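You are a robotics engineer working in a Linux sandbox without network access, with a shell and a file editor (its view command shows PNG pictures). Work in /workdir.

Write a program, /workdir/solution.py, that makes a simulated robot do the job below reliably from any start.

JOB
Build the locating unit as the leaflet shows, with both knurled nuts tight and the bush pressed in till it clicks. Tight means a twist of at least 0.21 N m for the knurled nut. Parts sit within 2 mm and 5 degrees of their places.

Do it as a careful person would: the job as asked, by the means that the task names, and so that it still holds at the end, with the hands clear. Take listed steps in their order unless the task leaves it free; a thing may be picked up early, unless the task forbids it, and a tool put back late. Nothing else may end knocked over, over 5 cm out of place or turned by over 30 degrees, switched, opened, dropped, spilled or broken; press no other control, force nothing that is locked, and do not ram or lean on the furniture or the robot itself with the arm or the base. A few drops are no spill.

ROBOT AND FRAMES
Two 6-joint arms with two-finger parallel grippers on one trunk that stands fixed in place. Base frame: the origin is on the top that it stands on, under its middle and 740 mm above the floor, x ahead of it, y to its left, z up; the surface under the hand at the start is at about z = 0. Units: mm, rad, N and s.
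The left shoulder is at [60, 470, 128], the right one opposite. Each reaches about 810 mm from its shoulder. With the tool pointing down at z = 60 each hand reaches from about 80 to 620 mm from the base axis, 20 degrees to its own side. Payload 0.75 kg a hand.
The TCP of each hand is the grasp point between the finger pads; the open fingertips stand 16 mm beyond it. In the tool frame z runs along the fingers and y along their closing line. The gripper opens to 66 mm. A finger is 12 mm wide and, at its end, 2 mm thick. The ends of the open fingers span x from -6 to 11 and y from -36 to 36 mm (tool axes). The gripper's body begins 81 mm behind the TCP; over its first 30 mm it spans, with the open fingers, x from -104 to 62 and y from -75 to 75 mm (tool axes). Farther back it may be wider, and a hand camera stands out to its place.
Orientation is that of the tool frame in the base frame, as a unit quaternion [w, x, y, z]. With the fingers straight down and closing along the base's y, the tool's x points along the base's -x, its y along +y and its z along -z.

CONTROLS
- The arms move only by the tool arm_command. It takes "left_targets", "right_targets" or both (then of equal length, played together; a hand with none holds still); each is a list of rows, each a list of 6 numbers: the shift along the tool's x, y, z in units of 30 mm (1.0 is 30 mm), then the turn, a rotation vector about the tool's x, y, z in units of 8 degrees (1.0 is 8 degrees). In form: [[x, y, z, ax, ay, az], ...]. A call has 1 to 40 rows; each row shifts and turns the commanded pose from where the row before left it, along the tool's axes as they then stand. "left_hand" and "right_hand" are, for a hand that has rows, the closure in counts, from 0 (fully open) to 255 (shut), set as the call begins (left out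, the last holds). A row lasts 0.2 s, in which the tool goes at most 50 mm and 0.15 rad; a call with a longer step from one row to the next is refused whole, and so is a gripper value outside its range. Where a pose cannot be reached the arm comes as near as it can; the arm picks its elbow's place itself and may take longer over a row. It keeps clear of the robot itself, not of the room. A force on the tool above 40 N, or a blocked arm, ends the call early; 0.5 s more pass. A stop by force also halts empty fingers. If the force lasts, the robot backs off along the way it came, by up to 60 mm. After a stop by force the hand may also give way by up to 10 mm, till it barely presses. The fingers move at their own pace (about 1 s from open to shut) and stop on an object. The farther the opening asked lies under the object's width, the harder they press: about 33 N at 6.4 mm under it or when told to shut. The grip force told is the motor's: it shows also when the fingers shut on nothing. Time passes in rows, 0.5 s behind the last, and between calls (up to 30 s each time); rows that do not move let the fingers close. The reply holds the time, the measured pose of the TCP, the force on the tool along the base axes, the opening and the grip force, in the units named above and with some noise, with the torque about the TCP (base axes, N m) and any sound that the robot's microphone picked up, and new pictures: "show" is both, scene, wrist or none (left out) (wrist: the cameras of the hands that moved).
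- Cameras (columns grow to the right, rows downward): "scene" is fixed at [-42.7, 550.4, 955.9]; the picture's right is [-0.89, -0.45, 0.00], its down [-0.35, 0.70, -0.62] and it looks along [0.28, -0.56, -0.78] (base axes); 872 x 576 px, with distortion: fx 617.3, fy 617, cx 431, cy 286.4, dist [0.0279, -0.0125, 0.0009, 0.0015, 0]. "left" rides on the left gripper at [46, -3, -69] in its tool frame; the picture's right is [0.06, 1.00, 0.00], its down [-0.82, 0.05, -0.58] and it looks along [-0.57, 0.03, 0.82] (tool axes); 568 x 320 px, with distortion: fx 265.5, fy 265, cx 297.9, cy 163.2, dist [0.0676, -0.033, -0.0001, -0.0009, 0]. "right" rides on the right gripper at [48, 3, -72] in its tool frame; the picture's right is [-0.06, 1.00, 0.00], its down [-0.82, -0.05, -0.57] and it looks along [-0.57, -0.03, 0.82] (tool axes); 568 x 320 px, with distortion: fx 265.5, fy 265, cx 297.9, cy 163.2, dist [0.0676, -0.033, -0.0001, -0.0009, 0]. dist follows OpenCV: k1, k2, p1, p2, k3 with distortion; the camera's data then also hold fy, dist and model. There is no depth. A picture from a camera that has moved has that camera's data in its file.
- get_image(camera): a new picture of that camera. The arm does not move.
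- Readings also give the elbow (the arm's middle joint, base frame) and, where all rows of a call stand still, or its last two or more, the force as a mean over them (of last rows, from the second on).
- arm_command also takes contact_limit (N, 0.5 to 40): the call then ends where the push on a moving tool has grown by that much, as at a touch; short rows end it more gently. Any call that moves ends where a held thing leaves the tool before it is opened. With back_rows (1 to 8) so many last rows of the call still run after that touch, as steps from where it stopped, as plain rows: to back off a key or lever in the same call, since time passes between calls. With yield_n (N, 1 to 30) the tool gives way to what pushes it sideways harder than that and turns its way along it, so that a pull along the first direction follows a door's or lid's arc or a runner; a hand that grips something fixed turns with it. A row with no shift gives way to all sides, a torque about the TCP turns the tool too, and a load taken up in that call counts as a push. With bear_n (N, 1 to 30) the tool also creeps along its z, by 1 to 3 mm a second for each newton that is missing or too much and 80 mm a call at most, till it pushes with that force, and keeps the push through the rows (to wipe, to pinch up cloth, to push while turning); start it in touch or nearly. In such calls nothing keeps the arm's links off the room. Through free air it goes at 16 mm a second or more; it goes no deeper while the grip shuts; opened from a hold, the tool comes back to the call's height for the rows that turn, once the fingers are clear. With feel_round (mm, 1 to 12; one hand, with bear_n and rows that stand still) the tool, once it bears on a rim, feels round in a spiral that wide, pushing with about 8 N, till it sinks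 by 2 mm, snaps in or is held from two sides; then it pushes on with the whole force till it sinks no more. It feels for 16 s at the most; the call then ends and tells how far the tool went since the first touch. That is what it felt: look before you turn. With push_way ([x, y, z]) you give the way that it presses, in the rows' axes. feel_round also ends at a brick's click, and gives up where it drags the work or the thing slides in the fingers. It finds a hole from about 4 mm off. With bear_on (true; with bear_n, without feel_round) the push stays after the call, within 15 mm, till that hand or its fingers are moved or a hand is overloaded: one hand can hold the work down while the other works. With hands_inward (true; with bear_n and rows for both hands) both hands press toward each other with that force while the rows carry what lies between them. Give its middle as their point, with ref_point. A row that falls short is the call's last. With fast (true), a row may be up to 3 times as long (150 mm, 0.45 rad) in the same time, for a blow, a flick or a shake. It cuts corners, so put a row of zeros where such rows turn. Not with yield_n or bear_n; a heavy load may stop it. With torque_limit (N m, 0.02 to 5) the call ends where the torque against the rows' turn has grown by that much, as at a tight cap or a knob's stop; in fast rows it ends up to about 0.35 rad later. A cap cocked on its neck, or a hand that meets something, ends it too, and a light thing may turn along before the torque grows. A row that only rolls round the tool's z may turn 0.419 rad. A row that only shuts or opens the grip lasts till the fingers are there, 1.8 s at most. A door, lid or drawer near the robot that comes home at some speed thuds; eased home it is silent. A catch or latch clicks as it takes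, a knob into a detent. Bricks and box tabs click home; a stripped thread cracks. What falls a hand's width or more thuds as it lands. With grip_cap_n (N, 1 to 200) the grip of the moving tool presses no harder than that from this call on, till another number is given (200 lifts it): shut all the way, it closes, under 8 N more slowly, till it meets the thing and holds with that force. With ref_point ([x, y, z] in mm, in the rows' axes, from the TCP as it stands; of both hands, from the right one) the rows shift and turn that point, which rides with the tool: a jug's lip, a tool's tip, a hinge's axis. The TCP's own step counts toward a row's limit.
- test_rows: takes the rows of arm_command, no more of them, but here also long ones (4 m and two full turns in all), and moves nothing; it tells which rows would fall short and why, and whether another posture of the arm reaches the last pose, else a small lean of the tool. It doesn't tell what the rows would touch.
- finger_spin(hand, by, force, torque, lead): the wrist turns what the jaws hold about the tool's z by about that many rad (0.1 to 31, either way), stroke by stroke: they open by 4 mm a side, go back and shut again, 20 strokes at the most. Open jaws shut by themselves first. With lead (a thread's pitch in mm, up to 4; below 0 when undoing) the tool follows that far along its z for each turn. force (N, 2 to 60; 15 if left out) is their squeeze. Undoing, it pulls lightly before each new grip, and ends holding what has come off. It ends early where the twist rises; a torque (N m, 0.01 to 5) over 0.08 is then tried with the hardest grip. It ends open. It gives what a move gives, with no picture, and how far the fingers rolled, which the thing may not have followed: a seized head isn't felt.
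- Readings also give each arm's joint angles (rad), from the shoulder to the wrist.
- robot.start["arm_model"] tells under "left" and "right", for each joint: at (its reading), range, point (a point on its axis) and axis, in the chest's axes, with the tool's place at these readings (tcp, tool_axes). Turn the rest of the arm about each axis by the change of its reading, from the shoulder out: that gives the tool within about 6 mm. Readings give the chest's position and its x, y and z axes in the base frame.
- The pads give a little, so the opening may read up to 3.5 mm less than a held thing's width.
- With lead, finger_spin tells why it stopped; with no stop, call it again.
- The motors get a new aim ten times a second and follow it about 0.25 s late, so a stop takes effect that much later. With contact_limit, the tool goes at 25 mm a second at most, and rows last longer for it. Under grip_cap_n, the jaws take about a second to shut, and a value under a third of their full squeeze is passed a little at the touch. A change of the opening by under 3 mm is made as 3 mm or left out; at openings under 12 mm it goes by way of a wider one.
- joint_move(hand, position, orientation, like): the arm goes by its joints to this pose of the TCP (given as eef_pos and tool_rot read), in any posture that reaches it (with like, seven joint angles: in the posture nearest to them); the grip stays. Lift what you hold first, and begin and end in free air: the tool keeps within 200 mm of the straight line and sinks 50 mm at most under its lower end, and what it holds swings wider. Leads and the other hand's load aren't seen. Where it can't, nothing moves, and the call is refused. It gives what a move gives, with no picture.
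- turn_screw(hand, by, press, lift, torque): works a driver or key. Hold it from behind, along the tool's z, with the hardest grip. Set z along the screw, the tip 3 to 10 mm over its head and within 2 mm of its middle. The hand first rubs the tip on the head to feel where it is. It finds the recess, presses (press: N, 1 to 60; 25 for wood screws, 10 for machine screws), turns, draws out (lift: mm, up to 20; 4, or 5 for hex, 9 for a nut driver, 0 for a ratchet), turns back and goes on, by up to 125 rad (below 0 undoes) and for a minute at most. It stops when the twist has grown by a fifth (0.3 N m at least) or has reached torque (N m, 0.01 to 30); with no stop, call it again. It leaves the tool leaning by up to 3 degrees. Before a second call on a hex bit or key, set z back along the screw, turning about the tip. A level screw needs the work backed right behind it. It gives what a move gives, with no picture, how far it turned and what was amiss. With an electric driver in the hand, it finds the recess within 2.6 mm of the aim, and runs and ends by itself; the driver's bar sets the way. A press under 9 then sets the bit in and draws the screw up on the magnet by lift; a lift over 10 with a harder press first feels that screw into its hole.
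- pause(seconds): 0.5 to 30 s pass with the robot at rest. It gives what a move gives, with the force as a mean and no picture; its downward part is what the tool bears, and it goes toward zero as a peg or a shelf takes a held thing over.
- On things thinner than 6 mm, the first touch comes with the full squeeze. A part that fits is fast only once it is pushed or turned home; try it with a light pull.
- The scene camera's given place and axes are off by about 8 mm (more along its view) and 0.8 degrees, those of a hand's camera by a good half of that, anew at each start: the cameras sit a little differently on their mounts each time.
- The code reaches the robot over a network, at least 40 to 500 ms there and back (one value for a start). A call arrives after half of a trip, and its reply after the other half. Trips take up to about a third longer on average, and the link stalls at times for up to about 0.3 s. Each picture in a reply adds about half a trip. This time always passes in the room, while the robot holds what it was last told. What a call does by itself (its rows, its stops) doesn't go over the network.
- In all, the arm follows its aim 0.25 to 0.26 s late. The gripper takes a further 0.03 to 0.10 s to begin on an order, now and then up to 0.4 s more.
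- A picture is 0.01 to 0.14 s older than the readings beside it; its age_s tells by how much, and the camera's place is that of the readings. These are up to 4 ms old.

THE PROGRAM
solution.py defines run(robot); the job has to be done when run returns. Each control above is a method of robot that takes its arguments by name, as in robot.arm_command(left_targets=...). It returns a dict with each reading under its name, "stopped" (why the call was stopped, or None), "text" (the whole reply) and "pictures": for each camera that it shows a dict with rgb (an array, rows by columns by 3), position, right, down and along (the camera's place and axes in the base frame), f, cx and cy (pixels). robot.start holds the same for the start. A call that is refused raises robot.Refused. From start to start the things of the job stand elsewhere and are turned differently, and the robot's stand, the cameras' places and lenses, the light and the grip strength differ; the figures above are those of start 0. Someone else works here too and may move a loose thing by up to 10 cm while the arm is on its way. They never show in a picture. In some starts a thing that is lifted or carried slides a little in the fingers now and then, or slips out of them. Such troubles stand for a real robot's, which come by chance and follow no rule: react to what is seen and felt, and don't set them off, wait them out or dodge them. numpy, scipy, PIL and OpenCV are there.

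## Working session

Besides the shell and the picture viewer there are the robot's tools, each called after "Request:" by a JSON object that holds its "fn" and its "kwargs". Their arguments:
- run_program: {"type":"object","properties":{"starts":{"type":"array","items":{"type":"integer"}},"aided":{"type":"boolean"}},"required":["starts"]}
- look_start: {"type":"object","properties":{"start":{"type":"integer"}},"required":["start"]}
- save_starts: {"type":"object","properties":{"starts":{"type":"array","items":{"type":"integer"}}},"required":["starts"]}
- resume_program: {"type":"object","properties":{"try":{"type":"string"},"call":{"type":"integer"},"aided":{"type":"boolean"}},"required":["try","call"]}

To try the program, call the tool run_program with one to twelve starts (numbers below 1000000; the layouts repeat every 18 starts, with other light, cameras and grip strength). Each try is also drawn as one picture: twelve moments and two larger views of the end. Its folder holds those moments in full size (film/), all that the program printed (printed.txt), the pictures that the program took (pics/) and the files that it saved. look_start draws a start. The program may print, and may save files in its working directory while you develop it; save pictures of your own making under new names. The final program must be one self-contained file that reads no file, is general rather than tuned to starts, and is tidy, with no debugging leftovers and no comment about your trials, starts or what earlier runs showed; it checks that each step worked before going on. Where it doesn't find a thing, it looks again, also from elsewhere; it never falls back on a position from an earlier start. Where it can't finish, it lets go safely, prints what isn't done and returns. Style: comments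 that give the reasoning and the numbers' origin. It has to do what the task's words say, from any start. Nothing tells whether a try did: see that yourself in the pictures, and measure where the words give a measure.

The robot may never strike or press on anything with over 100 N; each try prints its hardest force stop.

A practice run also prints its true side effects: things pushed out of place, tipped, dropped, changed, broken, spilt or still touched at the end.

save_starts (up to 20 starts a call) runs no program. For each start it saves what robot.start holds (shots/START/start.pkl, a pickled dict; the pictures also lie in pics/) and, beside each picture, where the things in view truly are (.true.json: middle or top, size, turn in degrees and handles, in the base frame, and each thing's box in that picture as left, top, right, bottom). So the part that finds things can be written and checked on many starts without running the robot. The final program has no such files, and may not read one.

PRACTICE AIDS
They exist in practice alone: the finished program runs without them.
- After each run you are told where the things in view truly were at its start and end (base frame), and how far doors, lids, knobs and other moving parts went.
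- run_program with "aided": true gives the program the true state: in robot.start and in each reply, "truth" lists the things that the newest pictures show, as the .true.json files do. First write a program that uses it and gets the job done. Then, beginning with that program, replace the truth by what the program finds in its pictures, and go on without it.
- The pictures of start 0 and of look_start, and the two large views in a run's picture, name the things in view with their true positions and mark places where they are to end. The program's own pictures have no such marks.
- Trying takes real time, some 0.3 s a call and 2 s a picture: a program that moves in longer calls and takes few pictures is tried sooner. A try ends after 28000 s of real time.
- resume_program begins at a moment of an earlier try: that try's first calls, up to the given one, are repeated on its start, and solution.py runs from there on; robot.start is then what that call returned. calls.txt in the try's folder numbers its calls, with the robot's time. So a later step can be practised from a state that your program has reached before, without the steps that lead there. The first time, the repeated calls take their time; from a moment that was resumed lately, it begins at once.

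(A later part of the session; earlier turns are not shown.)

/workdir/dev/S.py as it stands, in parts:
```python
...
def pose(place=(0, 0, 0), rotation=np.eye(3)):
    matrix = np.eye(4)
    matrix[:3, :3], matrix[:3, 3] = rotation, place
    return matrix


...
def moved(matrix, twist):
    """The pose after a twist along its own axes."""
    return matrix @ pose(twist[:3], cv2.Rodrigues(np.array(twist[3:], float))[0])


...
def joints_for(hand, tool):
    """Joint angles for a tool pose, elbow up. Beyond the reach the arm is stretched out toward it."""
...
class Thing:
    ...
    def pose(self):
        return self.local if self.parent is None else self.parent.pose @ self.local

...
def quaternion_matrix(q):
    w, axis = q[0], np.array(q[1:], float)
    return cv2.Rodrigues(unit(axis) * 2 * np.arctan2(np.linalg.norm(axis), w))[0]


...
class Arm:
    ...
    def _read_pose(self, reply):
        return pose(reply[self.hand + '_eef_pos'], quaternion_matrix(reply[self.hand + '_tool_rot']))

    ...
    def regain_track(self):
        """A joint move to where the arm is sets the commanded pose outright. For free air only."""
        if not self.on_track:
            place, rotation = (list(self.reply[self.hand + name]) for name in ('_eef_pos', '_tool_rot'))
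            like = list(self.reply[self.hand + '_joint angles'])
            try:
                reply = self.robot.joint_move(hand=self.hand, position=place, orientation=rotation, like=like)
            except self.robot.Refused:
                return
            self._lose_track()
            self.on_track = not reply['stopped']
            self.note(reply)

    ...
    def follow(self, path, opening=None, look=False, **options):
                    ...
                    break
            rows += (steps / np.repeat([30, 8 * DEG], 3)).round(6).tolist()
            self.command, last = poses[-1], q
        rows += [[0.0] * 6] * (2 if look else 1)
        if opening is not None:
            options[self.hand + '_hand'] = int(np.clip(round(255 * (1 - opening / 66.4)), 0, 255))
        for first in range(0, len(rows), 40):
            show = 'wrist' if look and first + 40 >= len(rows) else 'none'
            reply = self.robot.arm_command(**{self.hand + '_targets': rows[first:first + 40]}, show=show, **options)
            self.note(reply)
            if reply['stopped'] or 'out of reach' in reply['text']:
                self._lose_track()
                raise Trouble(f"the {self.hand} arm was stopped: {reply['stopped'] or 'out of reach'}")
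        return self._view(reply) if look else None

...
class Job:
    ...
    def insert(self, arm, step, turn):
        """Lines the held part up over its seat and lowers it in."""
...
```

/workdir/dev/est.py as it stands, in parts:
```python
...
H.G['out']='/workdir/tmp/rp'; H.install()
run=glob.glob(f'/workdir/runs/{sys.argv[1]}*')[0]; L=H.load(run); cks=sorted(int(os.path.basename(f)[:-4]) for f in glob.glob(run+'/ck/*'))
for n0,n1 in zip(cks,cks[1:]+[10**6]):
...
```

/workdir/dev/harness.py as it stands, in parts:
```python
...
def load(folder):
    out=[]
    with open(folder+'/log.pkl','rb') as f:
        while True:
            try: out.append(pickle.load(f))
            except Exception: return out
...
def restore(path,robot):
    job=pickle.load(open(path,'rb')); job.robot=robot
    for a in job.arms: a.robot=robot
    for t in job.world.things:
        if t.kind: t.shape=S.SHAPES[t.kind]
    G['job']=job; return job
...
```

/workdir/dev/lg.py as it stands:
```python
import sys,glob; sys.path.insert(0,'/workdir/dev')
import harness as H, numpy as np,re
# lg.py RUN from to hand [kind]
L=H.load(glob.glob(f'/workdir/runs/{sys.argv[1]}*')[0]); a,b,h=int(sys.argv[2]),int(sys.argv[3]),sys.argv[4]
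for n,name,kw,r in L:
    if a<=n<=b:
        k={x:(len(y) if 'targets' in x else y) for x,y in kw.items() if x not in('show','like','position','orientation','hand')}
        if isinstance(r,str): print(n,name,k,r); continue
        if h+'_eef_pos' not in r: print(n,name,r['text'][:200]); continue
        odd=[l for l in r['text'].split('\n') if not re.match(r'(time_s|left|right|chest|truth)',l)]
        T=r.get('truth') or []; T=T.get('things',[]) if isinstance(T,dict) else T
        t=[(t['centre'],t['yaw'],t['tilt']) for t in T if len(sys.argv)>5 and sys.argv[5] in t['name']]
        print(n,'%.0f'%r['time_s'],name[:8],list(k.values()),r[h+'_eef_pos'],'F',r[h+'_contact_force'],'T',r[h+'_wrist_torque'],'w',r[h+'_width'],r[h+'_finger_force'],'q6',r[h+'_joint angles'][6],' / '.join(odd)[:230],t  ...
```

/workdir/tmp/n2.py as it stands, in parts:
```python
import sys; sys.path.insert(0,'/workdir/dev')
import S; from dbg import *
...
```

View /workdir/runs/012_start0/film.png

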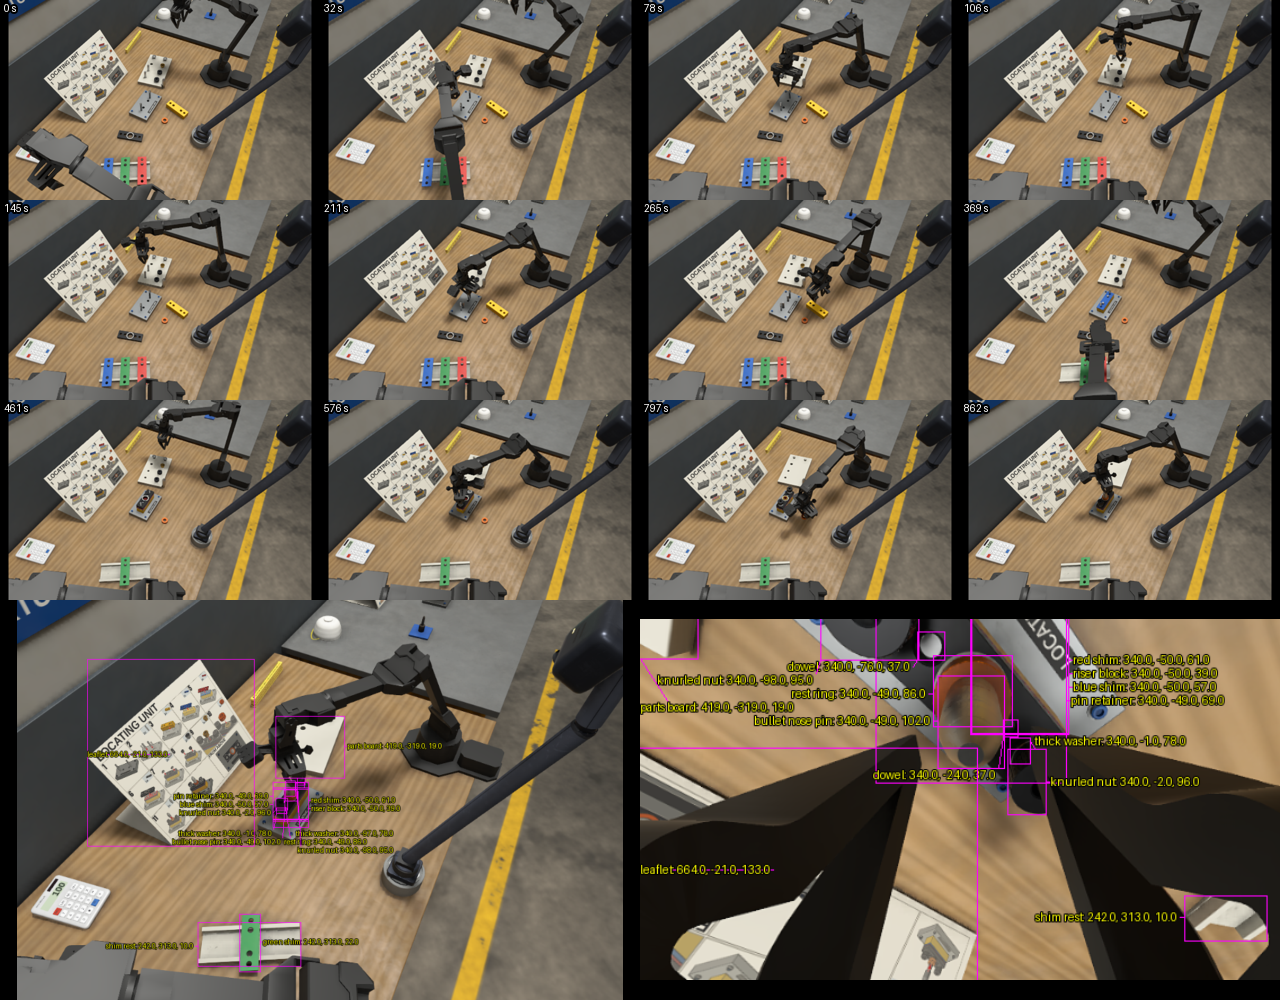

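```bash
cd /workdir && export OMP_NUM_THREADS=1 OPENBLAS_NUM_THREADS=1; python dev/lg.py 012_start0 200 213 right "knurled" | cut -c1-330;  python dev/lg.py 012_start0 227 247 right "knurled"| cut -c1-330; python dev/lg.py 012_start0 254 278 right "bush"| cut -c1-300; tail -5 runs/012_start0/calls.txt; ls runs/012_start0; python - <<'E'
import sys; sys.path.insert(0,'dev'); import harness as H
L=H.load('runs/012_start0'); r=[e for e in L if e[0]==274][0][3]; print({k:v for k,v in r.items() if k not in('pictures','truth','text')})
r=[e for e in L if e[0]==312][0][3]; print(r['truth'])
E
```

```text
200 580 arm_comm [10] [339.3, -4.0, 113.8] F [14.0, 21.5, 3.0] T [-0.29, 0.11, -0.01] w 28.9 32.7 q6 -2.717  [([340.0, -2.0, 102.0], -86.0, 1), ([379.0, -296.0, 32.0], 101.0, 0)]
201 582 arm_comm [4] [339.1, -3.8, 110.2] F [13.8, 21.5, 4.7] T [-0.43, 0.09, 0.0] w 28.9 32.9 q6 -2.717  [([340.0, -2.0, 99.0], -84.0, 0), ([379.0, -296.0, 32.0], 101.0, 0)]
202 584 arm_comm [11] [339.1, -3.8, 110.3] F [8.5, 12.8, 1.7] T [-0.18, 0.11, 0.01] w 28.9 33.3 q6 -2.721  [([340.0, -2.0, 99.0], -84.0, 0), ([379.0, -296.0, 32.0], 101.0, 0)]
203 587 arm_comm [11] [339.1, -3.9, 110.2] F [13.3, 20.1, 4.7] T [-0.4, 0.14, 0.02] w 28.9 33.2 q6 -2.726  [([340.0, -2.0, 99.0], -83.0, 0), ([379.0, -296.0, 32.0], 101.0, 0)]
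204 588 arm_comm [2] [339.1, -3.9, 110.2] F [12.0, 18.2, 3.6] T [-0.4, 0.09, 0.01] w 28.9 33.1 q6 -2.724  [([340.0, -2.0, 99.0], -83.0, 0), ([379.0, -296.0, 32.0], 101.0, 0)]
205 590 arm_comm [1, 10, 255] [339.1, -3.9, 110.2] F [9.1, 13.2, 0.3] T [-0.13, 0.22, 0.07] w 29.3 11.5 q6 -2.723  [([340.0, -2.0, 99.0], -83.0, 0), ([379.0, -296.0, 32.0], 101.0, 0)]
206 594 arm_comm [16] [338.8, -4.0, 111.5] F [10.3, 16.9, 2.8] T [-0.32, 0.1, 0.06] w 28.9 9.9 q6 2.791  [([340.0, -2.0, 97.0], -31.0, 0), ([379.0, -296.0, 32.0], 101.0, 0)]
207 595 arm_comm [1, 94] [338.6, -4.1, 109.1] F [11.4, 18.8, 3.0] T [-0.31, 0.09, 0.05] w 41.8 0.1 q6 2.798  [([340.0, -2.0, 97.0], -31.0, 0), ([379.0, -296.0, 32.0], 101.0, 0)]
208 600 arm_comm [17] [336.9, -4.0, 112.1] F [0.5, -0.8, -1.9] T [-0.14, 0.0, -0.04] w 41.8 0.1 q6 -2.805  [([340.0, -2.0, 97.0], -31.0, 0), ([379.0, -296.0, 32.0], 101.0, 0)]
209 601 arm_comm [2] [339.1, -3.2, 119.4] F [-4.7, -7.8, -5.5] T [0.15, -0.24, 0.04] w 41.8 0.0 q6 -2.805  [([340.0, -2.0, 97.0], -31.0, 0), ([379.0, -296.0, 32.0], 101.0, 0)]
210 603 arm_comm [1, 10, 255] [339.7, -3.4, 119.5] F [10.6, 17.9, 7.0] T [-0.34, 0.1, 0.03] w 29.3 7.7 q6 -2.808  [([340.0, -2.0, 97.0], -31.0, 0), ([379.0, -296.0, 32.0], 101.0, 0)]
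211 608 arm_comm [16] [337.3, -1.2, 122.3] F [0.4, 0.3, 1.1] T [0.04, 0.11, 0.02] w 12.5 0.4 q6 2.796 stopped in row 16 (right hand): the held thing left the tool; the commanded pose is now the measured one [([340.0, -2.0, 96.0], 0.0, 0), ([379.0, -296.0, 32.0], 101.0, 0)]
212 610 arm_comm [1, 82] [337.3, -1.0, 123.1] F [3.8, 6.7, 4.2] T [-0.21, 0.14, 0.02] w 44.8 0.2 q6 2.794  [([340.0, -2.0, 96.0], 0.0, 0), ([379.0, -296.0, 32.0], 101.0, 0)]
213 613 arm_comm [12] [338.7, -0.8, 168.8] F [-13.1, -20.6, -8.0] T [0.22, -0.26, -0.04] w 44.8 0.1 q6 2.794  [([340.0, -2.0, 96.0], 0.0, 0), ([379.0, -296.0, 32.0], 101.0, 0)]
227 656 arm_comm [5] [340.5, -98.2, 109.0] F [3.1, 3.3, 11.4] T [-0.33, 0.21, 0.03] w 28.9 9.4 q6 -2.651  [([340.0, -2.0, 96.0], 0.0, 0), ([340.0, -98.0, 99.0], -83.0, 0)]
228 657 arm_comm [2] [340.6, -98.2, 108.8] F [4.0, 1.8, 10.9] T [-0.31, 0.15, 0.03] w 28.9 9.8 q6 -2.651  [([340.0, -2.0, 96.0], 0.0, 0), ([340.0, -98.0, 99.0], -83.0, 0)]
229 658 arm_comm [1, 10, 255] [340.6, -98.2, 108.7] F [2.3, 2.5, 10.7] T [-0.35, 0.11, 0.04] w 28.9 9.1 q6 -2.651  [([340.0, -2.0, 96.0], 0.0, 0), ([340.0, -98.0, 99.0], -83.0, 0)]
230 662 arm_comm [16] [339.0, -98.0, 106.9] F [-7.1, -7.8, 2.0] T [0.25, -0.11, 0.05] w 28.9 9.0 q6 2.793  [([340.0, -2.0, 96.0], 0.0, 0), ([340.0, -98.0, 97.0], -36.0, 0)]
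231 663 arm_comm [1, 94] [339.3, -98.1, 105.4] F [1.7, 2.7, 5.0] T [-0.19, 0.26, 0.0] w 41.8 0.0 q6 2.801  [([340.0, -2.0, 96.0], 0.0, 0), ([340.0, -98.0, 97.0], -36.0, 0)]
232 668 arm_comm [17] [339.1, -98.2, 104.5] F [-0.5, -0.9, 3.5] T [-0.15, 0.25, -0.01] w 41.8 0.1 q6 -2.801  [([340.0, -2.0, 96.0], 0.0, 0), ([340.0, -98.0, 97.0], -36.0, 0)]
233 669 arm_comm [2] [339.2, -99.0, 106.6] F [10.9, 12.7, -1.1] T [0.01, 0.14, -0.03] w 41.8 0.0 q6 -2.803  [([340.0, -2.0, 96.0], 0.0, 0), ([340.0, -98.0, 97.0], -36.0, 0)]
234 671 arm_comm [1, 10, 255] [338.9, -98.9, 107.5] F [12.1, 13.7, -0.4] T [-0.19, 0.25, 0.01] w 29.6 9.5 q6 -2.8  [([340.0, -2.0, 96.0], 0.0, 0), ([340.0, -98.0, 97.0], -36.0, 0)]
235 675 arm_comm [16] [338.5, -98.9, 107.2] F [2.1, 2.4, -2.8] T [0.3, -0.11, 0.05] w 29.6 9.2 q6 2.8  [([340.0, -2.0, 96.0], 0.0, 0), ([340.0, -98.0, 96.0], 4.0, 0)]
236 676 arm_comm [1, 94] [337.7, -100.0, 107.4] F [-0.4, -0.3, -6.3] T [0.22, -0.22, 0.0] w 41.4 0.2 q6 2.8  [([340.0, -2.0, 96.0], 0.0, 0), ([340.0, -98.0, 96.0], 4.0, 0)]
237 680 arm_comm [17] [338.0, -99.8, 108.9] F [1.7, 2.0, -4.6] T [0.16, -0.07, -0.03] w 41.4 0.0 q6 -2.8  [([340.0, -2.0, 96.0], 0.0, 0), ([340.0, -98.0, 96.0], 4.0, 0)]
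238 682 arm_comm [2] [339.2, -99.9, 107.5] F [-1.1, -0.9, 2.8] T [-0.06, -0.03, 0.02] w 41.4 0.1 q6 -2.805  [([340.0, -2.0, 96.0], 0.0, 0), ([340.0, -98.0, 96.0], 4.0, 0)]
239 683 arm_comm [1, 10, 255] [338.5, -99.1, 105.3] F [-0.8, 0.7, 4.8] T [0.04, 0.07, -0.01] w 29.6 7.7 q6 -2.8  [([340.0, -2.0, 96.0], 0.0, 0), ([340.0, -98.0, 96.0], 5.0, 0)]
240 687 arm_comm [16] [338.0, -100.1, 104.1] F [-3.7, -4.4, 3.3] T [0.03, -0.09, 0.05] w 28.9 8.5 q6 2.793  [([340.0, -2.0, 96.0], 0.0, 0), ([340.0, -98.0, 95.0], 52.0, 0)]
241 688 arm_comm [1, 94] [338.5, -99.6, 104.0] F [0.3, 2.1, 1.7] T [-0.16, 0.13, 0.03] w 41.8 0.0 q6 2.796  [([340.0, -2.0, 96.0], 0.0, 0), ([340.0, -98.0, 95.0], 52.0, 0)]
242 692 arm_comm [17] [339.1, -99.9, 103.8] F [-4.4, -6.2, -1.2] T [0.17, -0.05, -0.06] w 41.8 0.0 q6 -2.796  [([340.0, -2.0, 96.0], 0.0, 0), ([340.0, -98.0, 95.0], 52.0, 0)]
243 694 arm_comm [2] [341.5, -98.4, 106.5] F [-9.3, -9.9, -2.9] T [0.12, 0.01, -0.04] w 41.8 0.1 q6 -2.806  [([340.0, -2.0, 96.0], 0.0, 0), ([340.0, -98.0, 95.0], 52.0, 0)]
244 696 arm_comm [1, 10, 255] [341.8, -97.0, 106.7] F [-4.2, -3.1, 1.7] T [0.2, 0.04, -0.06] w 28.9 9.0 q6 -2.801  [([340.0, -2.0, 96.0], 0.0, 0), ([340.0, -98.0, 95.0], 53.0, 0)]
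245 699 arm_comm [16] [356.7, -111.7, 108.0] F [-4.2, -5.2, -2.8] T [0.28, -0.1, -0.06] w 0.0 26.2 q6 0.131 stopped in row 9 (right hand): the held thing left the tool; the commanded pose is now the measured one [([340.0, -2.0, 96.0], 0.0, 0), ([340.0, -98.0, 95.0], 139.0, 0)]
246 700 arm_comm [1, 82] [371.6, -127.6, 109.1] F [4.9, -11.1, 3.4] T [0.15, 0.21, 0.2] w 42.6 0.0 q6 0.112  [([340.0, -2.0, 96.0], 0.0, 0), ([340.0, -98.0, 95.0], 147.0, 0)]
247 704 arm_comm [12] [358.7, -113.7, 153.3] F [0.6, 1.1, -5.6] T [0.16, -0.25, 0.01] w 44.5 0.1 q6 0.124  [([340.0, -2.0, 96.0], 0.0, 0), ([340.0, -98.0, 95.0], 147.0, 0)]
254 720 arm_comm [1] [391.7, -359.2, 48.9] F [-1.4, -0.7, 4.3] T [-0.1, -0.06, -0.02] w 27.4 8.5 q6 -0.01  [([391.0, -360.0, 31.0], 101.0, 0)]
255 723 arm_comm [10] [392.4, -357.4, 75.2] F [0.3, 0.1, -8.5] T [0.15, -0.29, -0.06] w 27.4 8.8 q6 -0.003  [([392.0, -358.0, 57.0], 101.0, 0)]
256 725 arm_comm [5] [391.8, -356.6, 95.1] F [1.1, 0.6, -8.1] T [-0.05, -0.29, 0.04] w 27.4 8.7 q6 -0.005  [([392.0, -358.0, 77.0], 101.0, 0)]
257 730 arm_comm [21] [340.2, -50.3, 138.6] F [1.1, 0.2, 3.5] T [-0.18, 0.14, 0.02] w 27.4 9.0 q6 -0.667  [([342.0, -49.0, 121.0], 177.0, 1)]
258 734 arm_comm [12] [337.9, -51.2, 106.8] F [0.7, -0.3, 3.9] T [-0.26, 0.04, 0.06] w 27.4 8.8 q6 -0.663  [([340.0, -50.0, 89.0], 177.0, 1)]
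259 736 arm_comm [6] [339.1, -51.4, 96.1] F [2.5, 0.5, 7.7] T [-0.23, 0.24, -0.02] w 27.4 9.3 q6 -0.663  [([340.0, -50.0, 80.0], 177.0, 12)]
260 737 arm_comm [2] [339.1, -51.5, 95.7] F [1.2, -0.4, 7.6] T [-0.23, 0.2, -0.02] w 27.4 9.0 q6 -0.663  [([340.0, -50.0, 80.0], 177.0, 14)]
261 744 arm_comm [30] [339.9, -46.8, 106.4] F [-12.1, -21.3, -5.2] T [0.32, -0.09, 0.05] w 27.4 8.5 q6 -0.639  [([341.0, -49.0, 93.0], 177.0, 3)]
262 747 arm_comm [11] [338.8, -46.7, 98.9] F [14.3, 24.9, 1.1] T [-0.3, 0.1, 0.01] w 27.4 8.8 q6 -0.635  [([340.0, -49.0, 85.0], 177.0, 3)]
263 749 arm_comm [4] [339.2, -46.6, 93.4] F [12.2, 19.1, 0.5] T [-0.31, 0.08, 0.0] w 27.4 8.7 q6 -0.627  [([340.0, -49.0, 80.0], 177.0, 3)]
264 750 arm_comm [2] [339.3, -46.6, 93.6] F [10.8, 17.7, 0.4] T [-0.29, 0.05, 0.01] w 27.4 8.4 q6 -0.627  [([341.0, -49.0, 80.0], 177.0, 3)]
265 752 arm_comm [1, 101] [339.4, -46.6, 93.9] F [5.1, 8.4, -1.9] T [0.03, 0.08, 0.0] w 39.5 0.1 q6 -0.627  [([340.0, -50.0, 73.0], 175.0, 0)]
266 754 arm_comm [9] [339.5, -47.5, 129.3] F [-12.9, -21.0, -5.9] T [0.29, -0.06, -0.01] w 39.5 0.1 q6 -0.646  [([340.0, -50.0, 73.0], 175.0, 0)]
267 756 arm_comm [2, 180] [339.0, -45.7, 120.2] F [3.1, 5.5, 4.3] T [-0.22, 0.09, -0.01] w 24.3 0.0 q6 -0.641  [([340.0, -50.0, 73.0], 175.0, 0)]
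268 758 arm_comm [9] [338.7, -46.3, 108.9] F [13.8, 22.7, 2.7] T [-0.25, 0.08, 0.0] w 18.6 0.0 q6 -0.634  [([340.0, -50.0, 73.0], 175.0, 0)]
269 762 arm_comm [13] [339.4, -44.8, 102.2] F [11.4, 19.5, 3.6] T [-0.3, 0.09, 0.0] w 18.6 0.2 q6 -0.634  [([340.0, -50.0, 73.0], 175.0, 0)]
270 763 arm_comm [5] [338.6, -45.5, 96.6] F [13.9, 21.8, 5.1] T [-0.26, 0.13, -0.03] w 18.6 0.0 q6 -0.632  [([340.0, -50.0, 73.0], 175.0, 0)]
271 765 arm_comm [4] [338.6, -45.3, 96.5] F [12.4, 19.7, 6.5] T [-0.33, 0.13, -0.03] w 18.6 0.2 q6 -0.63  [([340.0, -49.0, 73.0], 175.0, 0)]
272 766 arm_comm [4] [338.6, -45.1, 95.5] F [-8.2, -13.4, 12.2] T [0.21, -0.07, 0.07] w 18.6 0.6 q6 -0.623  [([340.0, -49.0, 72.0], 174.0, 2)]
273 768 arm_comm [4] [338.6, -45.1, 95.5] F [-4.6, -8.8, 15.7] T [-0.14, 0.13, 0.02] w 18.6 0.4 q6 -0.62  [([340.0, -49.0, 72.0], 174.0, 2)]
274 770 arm_comm [4] [338.8, -45.2, 94.8] F [0.4, 3.9, 24.1] T [-0.4, 0.4, -0.03] w 18.6 0.6 q6 -0.62 heard: snap [([340.0, -49.0, 72.0], 174.0, 0)]
275 771 arm_comm [4] [338.8, -45.2, 94.7] F [3.2, 6.9, 31.1] T [-0.54, 0.49, -0.04] w 18.6 1.7 q6 -0.62  [([340.0, -49.0, 72.0], 174.0, 0)]
276 773 arm_comm [4] [338.9, -45.1, 94.7] F [3.9, 7.0, 33.4] T [-0.55, 0.55, -0.05] w 19.0 1.7 q6 -0.62  [([340.0, -49.0, 72.0], 173.0, 0)]
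277 776 arm_comm [12] [339.4, -42.3, 122.7] F [-12.1, -21.8, -4.9] T [0.28, -0.12, 0.03] w 18.6 0.0 q6 -0.644  [([340.0, -49.0, 72.0], 173.0, 0)]
278 777 arm_comm [2] [339.4, -42.3, 122.7] F [-12.5, -20.5, -4.1] T [0.23, -0.12, 0.01] w 18.6 0.1 q6 -0.644  [([340.0, -49.0, 72.0], 173.0, 0)]
308 855.2 s arm_command
309 856.6 s arm_command
310 857.7 s arm_command
311 859.1 s arm_command
312 861.6 s arm_command
calls.txt
ck
film
film.png
log.pkl
ov
pics
printed.txt
solution.py
{'stopped': None, 'time_s': 769.5, 'left_eef_pos': [266.4, 579.9, 330.5], 'left_tool_rot': [0.004, -0.261, 0.965, 0.006], 'left_contact_force': [0.7, 0.1, -0.1], 'left_wrist_torque': [-0.01, -0.02, 0.0], 'left_width': 51.7, 'left_finger_force': 0.0, 'left_joint angles': [-0.482, -0.363, 0.0, 1.592, -0.009, 1.904, 0.042], 'left_elbow': [15.0, 447.0, 430.0], 'right_eef_pos': [338.8, -45.2, 94.8], 'right_tool_rot': [0.101, 0.726, -0.675, 0.081], 'right_contact_force': [0.4, 3.9, 24.1], 'right_wrist_torque': [-0.4, 0.4, -0.03], 'right_width': 18.6, 'right_finger_force': 0.6, 'right_joint angles': [1.035, 0.78, 0.0, 0.829, -0.117, 1.765, -0.62], 'right_elbow': [189.1, -252.1, 299.0], "right joints allow a turn about the tool's z of": [3.665, -2.443], 'chest position': [0.0, -0.1, 128.0], 'chest axes': [[1.0, 0.0, 0.0002], [0.0, 1.0, 0.0], [-0.0002, 0.0, 1.0]], 'heard': 'snap'}
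[{'name': 'riser block', 'centre': [340.0, -50.0, 39.0], 'size': [124.0, 40.0, 30.0], 'yaw': -90.0, 'tilt': 0, 'foot_top_z': [24.0, 54.0]}, {'name': 'blue shim', 'centre': [340.0, -50.0, 57.0], 'size': [124.0, 40.0, 5.0], 'yaw': 90.0, 'tilt': 0, 'foot_top_z': [54.0, 59.0]}, {'name': 'red shim', 'centre': [340.0, -50.0, 61.0], 'size': [124.0, 40.0, 3.0], 'yaw': 90.0, 'tilt': 0, 'foot_top_z': [59.0, 62.0]}, {'name': 'pin retainer', 'centre': [340.0, -49.0, 69.0], 'size': [124.0, 40.0, 14.0], 'yaw': -90.0, 'tilt': 0, 'foot_top_z': [62.0, 76.0]}, {'name': 'dowel', 'centre': [340.0, -24.0, 37.0], 'size': [12.0, 12.0, 65.0], 'yaw': 157.0, 'tilt': 1, 'foot_top_z': [4.0, 69.0]}, {'name': 'thick washer', 'centre': [340.0, -97.0, 78.0], 'size': [26.0, 26.0, 4.0], 'yaw': 145.0, 'tilt': 0, 'foot_top_z': [76.0, 80.0]}, {'name': 'dowel', 'centre': [340.0, -76.0, 37.0], 'size': [12.0, 12.0, 65.0], 'yaw': 159.0, 'tilt': 0, 'foot_top_z': [4.0, 69.0]}, {'name': 'thick washer', 'centre': [340.0, -1.0, 78.0], 'size': [26.0, 26.0, 4.0], 'yaw': 151.0, 'tilt': 0, 'foot_top_z': [76.0, 80.0]}, {'name': 'rest ring', 'centre': [340.0, -49.0, 86.0], 'size': [34.0, 34.0, 12.0], 'yaw': 108.0, 'tilt': 0, 'foot_top_z': [80.0, 92.0]}, {'name': 'bullet nose pin', 'centre': [340.0, -49.0, 102.0], 'size': [23.0, 23.0, 74.0], 'yaw': 128.0, 'tilt': 0, 'foot_top_z': [65.0, 139.0]}, {'name': 'knurled nut', 'centre': [340.0, -2.0, 96.0], 'size': [30.0, 30.0, 20.0], 'yaw': 0.0, 'tilt': 0, 'foot_top_z': [86.0, 106.0]}, {'name': 'knurled nut', 'centre': [340.0, -98.0, 95.0], 'size': [30.0, 30.0, 20.0], 'yaw': 147.0, 'tilt': 0, 'foot_top_z': [85.0, 105.0]}, {'name': 'pin bush', 'centre': [340.0, -49.0, 72.0], 'size': [28.0, 28.0, 17.0], 'yaw': 173.0, 'tilt': 0, 'foot_top_z': [63.0, 80.0]}, {'name': 'parts board', 'centre':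 [419.0, -319.0, 19.0], 'size': [260.0, 150.0, 37.0], 'yaw': -79.0, 'tilt': 0, 'foot_top_z': [0.0, 37.0]}, {'name': 'leaflet', 'centre': [664.0, -21.0, 133.0], 'size': [420.0, 193.0, 265.0], 'yaw': -89.0, 'tilt': 0, 'foot_top_z': [0.0, 265.0]}, {'name': 'green shim', 'centre': [242.0, 313.0, 22.0], 'size': [124.0, 40.0, 4.0], 'yaw': -60.0, 'tilt': 0, 'foot_top_z': [20.0, 24.0]}]
```

```bash
cd /workdir && export OMP_NUM_THREADS=1 OPENBLAS_NUM_THREADS=1; cat > dev/jq.py <<'E'
# jq.py RUN ck a b hand: joint error (reading - command, mrad) and the change of the command
import sys,glob; sys.path.insert(0,'/workdir/dev')
import S,harness as H; from dbg import *
run=glob.glob(f'/workdir/runs/{sys.argv[1]}*')[0]; L=H.load(run); ck,a,b=map(int,sys.argv[2:5]); h=sys.argv[5]
job=H.restore(f'{run}/ck/{ck}.pkl',None); arm=job.arms[h=='right']; C=arm.command; last=S.joints_for(h,C); lq=last
for n,name,kw,r in L:
    if n<=ck or n>b or isinstance(r,str): continue
    if name=='joint_move' and kw['hand']==h: C=S.pose(kw['position'],S.quaternion_matrix(kw['orientation']))
    for row in kw.get(h+'_targets',[]): C=S.moved(C,np.array(row)*np.repeat([30,8*S.DEG],3))
    M=arm._read_pose(r)
    if r['stopped']: C=M
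    q=S.joints_for(h,M); c=S.joints_for(h,C); f=lambda v:' '.join('%5.0f'%x for x in v*1e3)
    if n>=a: print(n,'%.1f'%r['time_s'],'dcmd',f(c-last),'| dq',f(q-lq),'| err',f(q-c),'| w',r[h+'_width'],M[:3,3])
    last=c; lq=q
E
python dev/jq.py 012_start0 188 196 211 right;  python dev/jq.py 012_start0 214 224 244 right; python dev/jq.py 012_start0 293 296 312 right
```

```text
196 563.6 dcmd     0   -29   -33     0    62    -0 | dq     0   -26   -41    -1    68    -1 | err    -8    42    -2     2    14   -12 | w 28.9 [ 366.7 -233.2   90.4]
197 569.6 dcmd   375   582 -1099    -2   545 -2656 | dq   375   549 -1093     0   539 -2648 | err    -9     9     3     4     8    -4 | w 28.9 [340.8  -4.5 149.1]
198 573.2 dcmd     5   -50   137    -6  -118    11 | dq     6   -14   138    -8  -118     3 | err    -8    45     4     2     7   -12 | w 28.9 [338.6  -4.9 115.2]
199 576.4 dcmd     1     7   -13    -1     7     3 | dq     1    11   -37     3    21     4 | err    -8    48   -20     7    21   -11 | w 28.9 [339.2  -1.8 120.6]
200 579.6 dcmd     0     2    10    -2    -5    -1 | dq    -0    -0    23    -5   -13     1 | err    -9    46    -7     4    13    -9 | w 28.9 [339.3  -4.  113.8]
201 581.5 dcmd    -0     0    27     3   -28    -1 | dq    -0   -10    30     2   -30     1 | err    -9    36    -3     3    11    -7 | w 28.9 [339.1  -3.8 110.2]
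202 584.4 dcmd     0    -0     0     0    -0     0 | dq     1     4    -8    -2     8    -3 | err    -8    41   -12     1    20   -10 | w 28.9 [339.1  -3.8 110.3]
203 587.3 dcmd    -0     0    -0    -0     0    -0 | dq    -1   -11    20     2   -19    -6 | err    -9    30     8     3     1   -16 | w 28.9 [339.1  -3.9 110.2]
204 588.5 dcmd     0     0     0     0     0     0 | dq     0     0     0     0     0     0 | err    -9    30     8     3     1   -16 | w 28.9 [339.1  -3.9 110.2]
205 590.3 dcmd     0     0     0     0     0     0 | dq     1    -0     0    -3    -0     3 | err    -8    30     8     0     0   -13 | w 29.3 [339.1  -3.9 110.2]
206 594.2 dcmd     0     0     0     0     0  5519 | dq     0    -1    -2     1     3  5514 | err    -8    28     6     1     4   -18 | w 28.9 [338.8  -4.  111.5]
207 595.3 dcmd     0     0     0     0     0     0 | dq    -1     0     7     3    -7     6 | err    -9    29    14     4    -3   -11 | w 41.8 [338.6  -4.1 109.1]
208 599.5 dcmd     0     0     0     0     0 -5606 | dq     3    -1    -8    -1    13 -5602 | err    -6    28     5     3    10    -8 | w 41.8 [336.9  -4.  112.1]
209 601.1 dcmd    -6    -1   -19     2    14     0 | dq    -3     1   -25     1    16    -0 | err    -3    29    -1     2    12    -8 | w 41.8 [339.1  -3.2 119.4]
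210 602.8 dcmd     0     0     0     0     0     0 | dq    -1    -5     9     1    -9    -3 | err    -4    24     8     3     3   -11 | w 29.3 [339.7  -3.4 119.5]
211 608.0 dcmd    -1    22     2    11     5  5593 | dq     3    -2    -5     8     2  5604 | err     0     0     0     0     0     0 | w 12.5 [337.3  -1.2 122.3]
224 647.0 dcmd    39    25   -55     0    31  -244 | dq    38    24   -54     0    31  -248 | err    -6     1    18     1    -7    -1 | w 28.9 [340.  -99.1 146.6]
225 650.5 dcmd     2    25    77    -3   -89    10 | dq     3    33    51    -3   -73     7 | err    -5     9    -8     0     9    -5 | w 28.9 [340.7 -97.1 116. ]
226 653.8 dcmd     0     0     2    -1     1    -1 | dq     3    -4     7    -3    -0    -3 | err    -3     5    -3    -1     7    -7 | w 28.9 [339.2 -98.  115.7]
227 655.9 dcmd    -2     9    18     2   -26     0 | dq    -2     4    16    -1   -25     6 | err    -3     1    -5    -4     9    -1 | w 28.9 [340.5 -98.2 109. ]
228 657.0 dcmd     0     0     0     0     0     0 | dq    -0     0     0     0    -0    -0 | err    -3     1    -5    -4     8    -1 | w 28.9 [340.6 -98.2 108.8]
229 658.3 dcmd     0     0     0     0     0     0 | dq    -0    -2     3     0    -4     2 | err    -3    -1    -2    -3     4     0 | w 28.9 [340.6 -98.2 108.7]
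230 662.2 dcmd     0     0     0     0     0  5454 | dq     1     3     1     6     2  5441 | err    -3     2    -1     2     6   -13 | w 28.9 [339.  -98.  106.9]
231 663.4 dcmd     0     0     0     0     0     0 | dq     0     2     2    -2    -4     8 | err    -3     4     1     0     3    -5 | w 41.8 [339.3 -98.1 105.4]
232 667.5 dcmd     0     0     0     0     0 -5606 | dq     1     2    -0    -1     1 -5601 | err    -2     7     1    -1     4     0 | w 41.8 [339.1 -98.2 104.5]
233 669.1 dcmd     2   -50    13    -8   -11     0 | dq     1   -10     9    -4    -8    -3 | err    -3    47    -3     3     7    -3 | w 41.8 [339.2 -99.  106.6]
234 671.0 dcmd     0     0     0     0     0     0 | dq     1    -5     5    -2    -6     4 | err    -1    41     2     1     1     2 | w 29.6 [338.9 -98.9 107.5]
235 674.9 dcmd     0     0     0     0     0  5606 | dq     0    -2     5     1    -5  5597 | err    -1    39     6     1    -4    -7 | w 29.6 [338.5 -98.9 107.2]
236 676.1 dcmd     0     0     0     0     0     0 | dq     0    -1     0    -0     7     3 | err    -1    39     7     1     3    -4 | w 41.4 [ 337.7 -100.   107.4]
237 680.2 dcmd     0     0     0     0     0 -5606 | dq    -1    -2    -1     2     0 -5602 | err    -2    36     5     3     3     0 | w 41.4 [338.  -99.8 108.9]
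238 681.6 dcmd    -6    38     3     8    -3    -0 | dq    -4     3     0     5    -4    -5 | err    -1     2     3    -0     3    -5 | w 41.4 [339.2 -99.9 107.5]
239 683.3 dcmd     0     0     0     0     0     0 | dq     2     4     2     1    -4     5 | err     1     5     5     1    -1    -0 | w 29.6 [338.5 -99.1 105.3]
240 687.2 dcmd     0     0     0     0     0  5606 | dq    -1     3    -1     0     6  5595 | err     0     8     4     1     5   -11 | w 28.9 [ 338.  -100.1  104.1]
241 688.4 dcmd     0     0     0     0     0     0 | dq    -1     1    -1     1    -2     2 | err    -0     9     3     3     2   -10 | w 41.8 [338.5 -99.6 104. ]
242 692.5 dcmd     0     0     0     0     0 -5606 | dq    -1     1    -2    -1     1 -5592 | err    -1    11     2     1     4     4 | w 41.8 [339.1 -99.9 103.8]
243 694.0 dcmd    -1     3   -15    -9    -5     0 | dq    -1    -0    -9    -3    -1   -10 | err    -1     7     7     7     7    -6 | w 41.8 [341.5 -98.4 106.5]
244 696.0 dcmd     0     0     0     0     0     0 | dq     3     1    -2    -4    -4     6 | err     2     8     5     4     4    -1 | w 28.9 [341.8 -97.  106.7]
296 825.9 dcmd     3    47    59    -1  -106     5 | dq     3    47    59     0  -105    11 | err    -6     4    -9    -3    11    -4 | w 39.5 [ 316.8 -225.6   64.3]
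297 827.5 dcmd     0    14    14    -0   -28    -3 | dq     0    16    12     1   -27    -3 | err    -5     5   -11    -2    12    -4 | w 39.5 [ 316.9 -225.4   55.7]
298 829.6 dcmd     0     0     0     0     0     0 | dq     1     3     3    -2    -5     2 | err    -5     9    -8    -4     7    -3 | w 22.4 [ 316.9 -225.6   53.8]
299 830.6 dcmd     0     0     0     0     0     0 | dq    -0    -0     0     0    -0    -0 | err    -5     9    -8    -4     7    -3 | w 22.4 [ 316.9 -225.7   53.8]
300 833.4 dcmd    -3   -70   -59    -1    92    -2 | dq    -1   -38   -42     2    83    -4 | err    -3    41     9    -2    -2    -4 | w 22.4 [ 317.  -225.    78.3]
301 835.1 dcmd     0   -29   -36     0    65    -0 | dq    -1   -29   -44    -1    73     2 | err    -4    41     1    -3     6    -3 | w 22.4 [ 318.2 -224.6  100.6]
302 839.4 dcmd   225   502  -984     3   510   -36 | dq   222   480  -991     3   510   -34 | err    -7    18    -6    -3     6    -0 | w 22.4 [343.2 -48.7 178.4]
303 842.9 dcmd     4   -52   136    -2  -115     9 | dq     6   -12   128    -3  -109    -2 | err    -6    58   -14    -4    12   -11 | w 22.4 [339.5 -49.9 145.9]
304 846.1 dcmd    -0    -6     5     1    -7     3 | dq     2   -11    16    -3   -15     4 | err    -4    53    -2    -7     5   -10 | w 22.4 [338.9 -50.3 146.7]
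305 849.7 dcmd    -1    -0    -3     2     0     1 | dq    -1    -1    -6     2    -1     8 | err    -4    51    -5    -7     4    -3 | w 22.4 [339.6 -49.1 149.3]
306 851.8 dcmd    -1    43    29     1   -29    -5 | dq     0     1    29     2   -26    -5 | err    -3     9    -4    -6     6    -4 | w 22.4 [338.7 -49.6 140.3]
307 853.5 dcmd    -0     3    28     0   -31    -0 | dq    -1     6    18     0   -24     0 | err    -3    12   -14    -6    13    -4 | w 22.4 [339.5 -49.  131.7]
308 855.2 dcmd    -0     4    26     0   -31    -0 | dq    -1     1    38    -1   -41     1 | err    -4     9    -3    -6     3    -3 | w 22.4 [339.6 -49.7 119.8]
309 856.6 dcmd    -0     2     9     0   -11    -0 | dq    -1    -1     5     1    -7    -1 | err    -5     7    -7    -6     7    -4 | w 22.4 [339.9 -49.6 118.8]
310 857.7 dcmd     0     0     0     0     0     0 | dq     0     0     0     0    -0    -0 | err    -5     7    -7    -6     7    -4 | w 22.4 [339.9 -49.6 118.7]
311 859.1 dcmd     0     0     0     0     0     0 | dq     1    -1     3     5    -2     0 | err    -4     6    -4    -1     5    -4 | w 34.6 [338.7 -49.1 118.5]
312 861.6 dcmd    -0   -50  -112    -0   116     0 | dq    -0    -5  -107    -0   116    -2 | err    -4    51     1    -1     5    -6 | w 34.6 [338.8 -48.9 152.8]
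```

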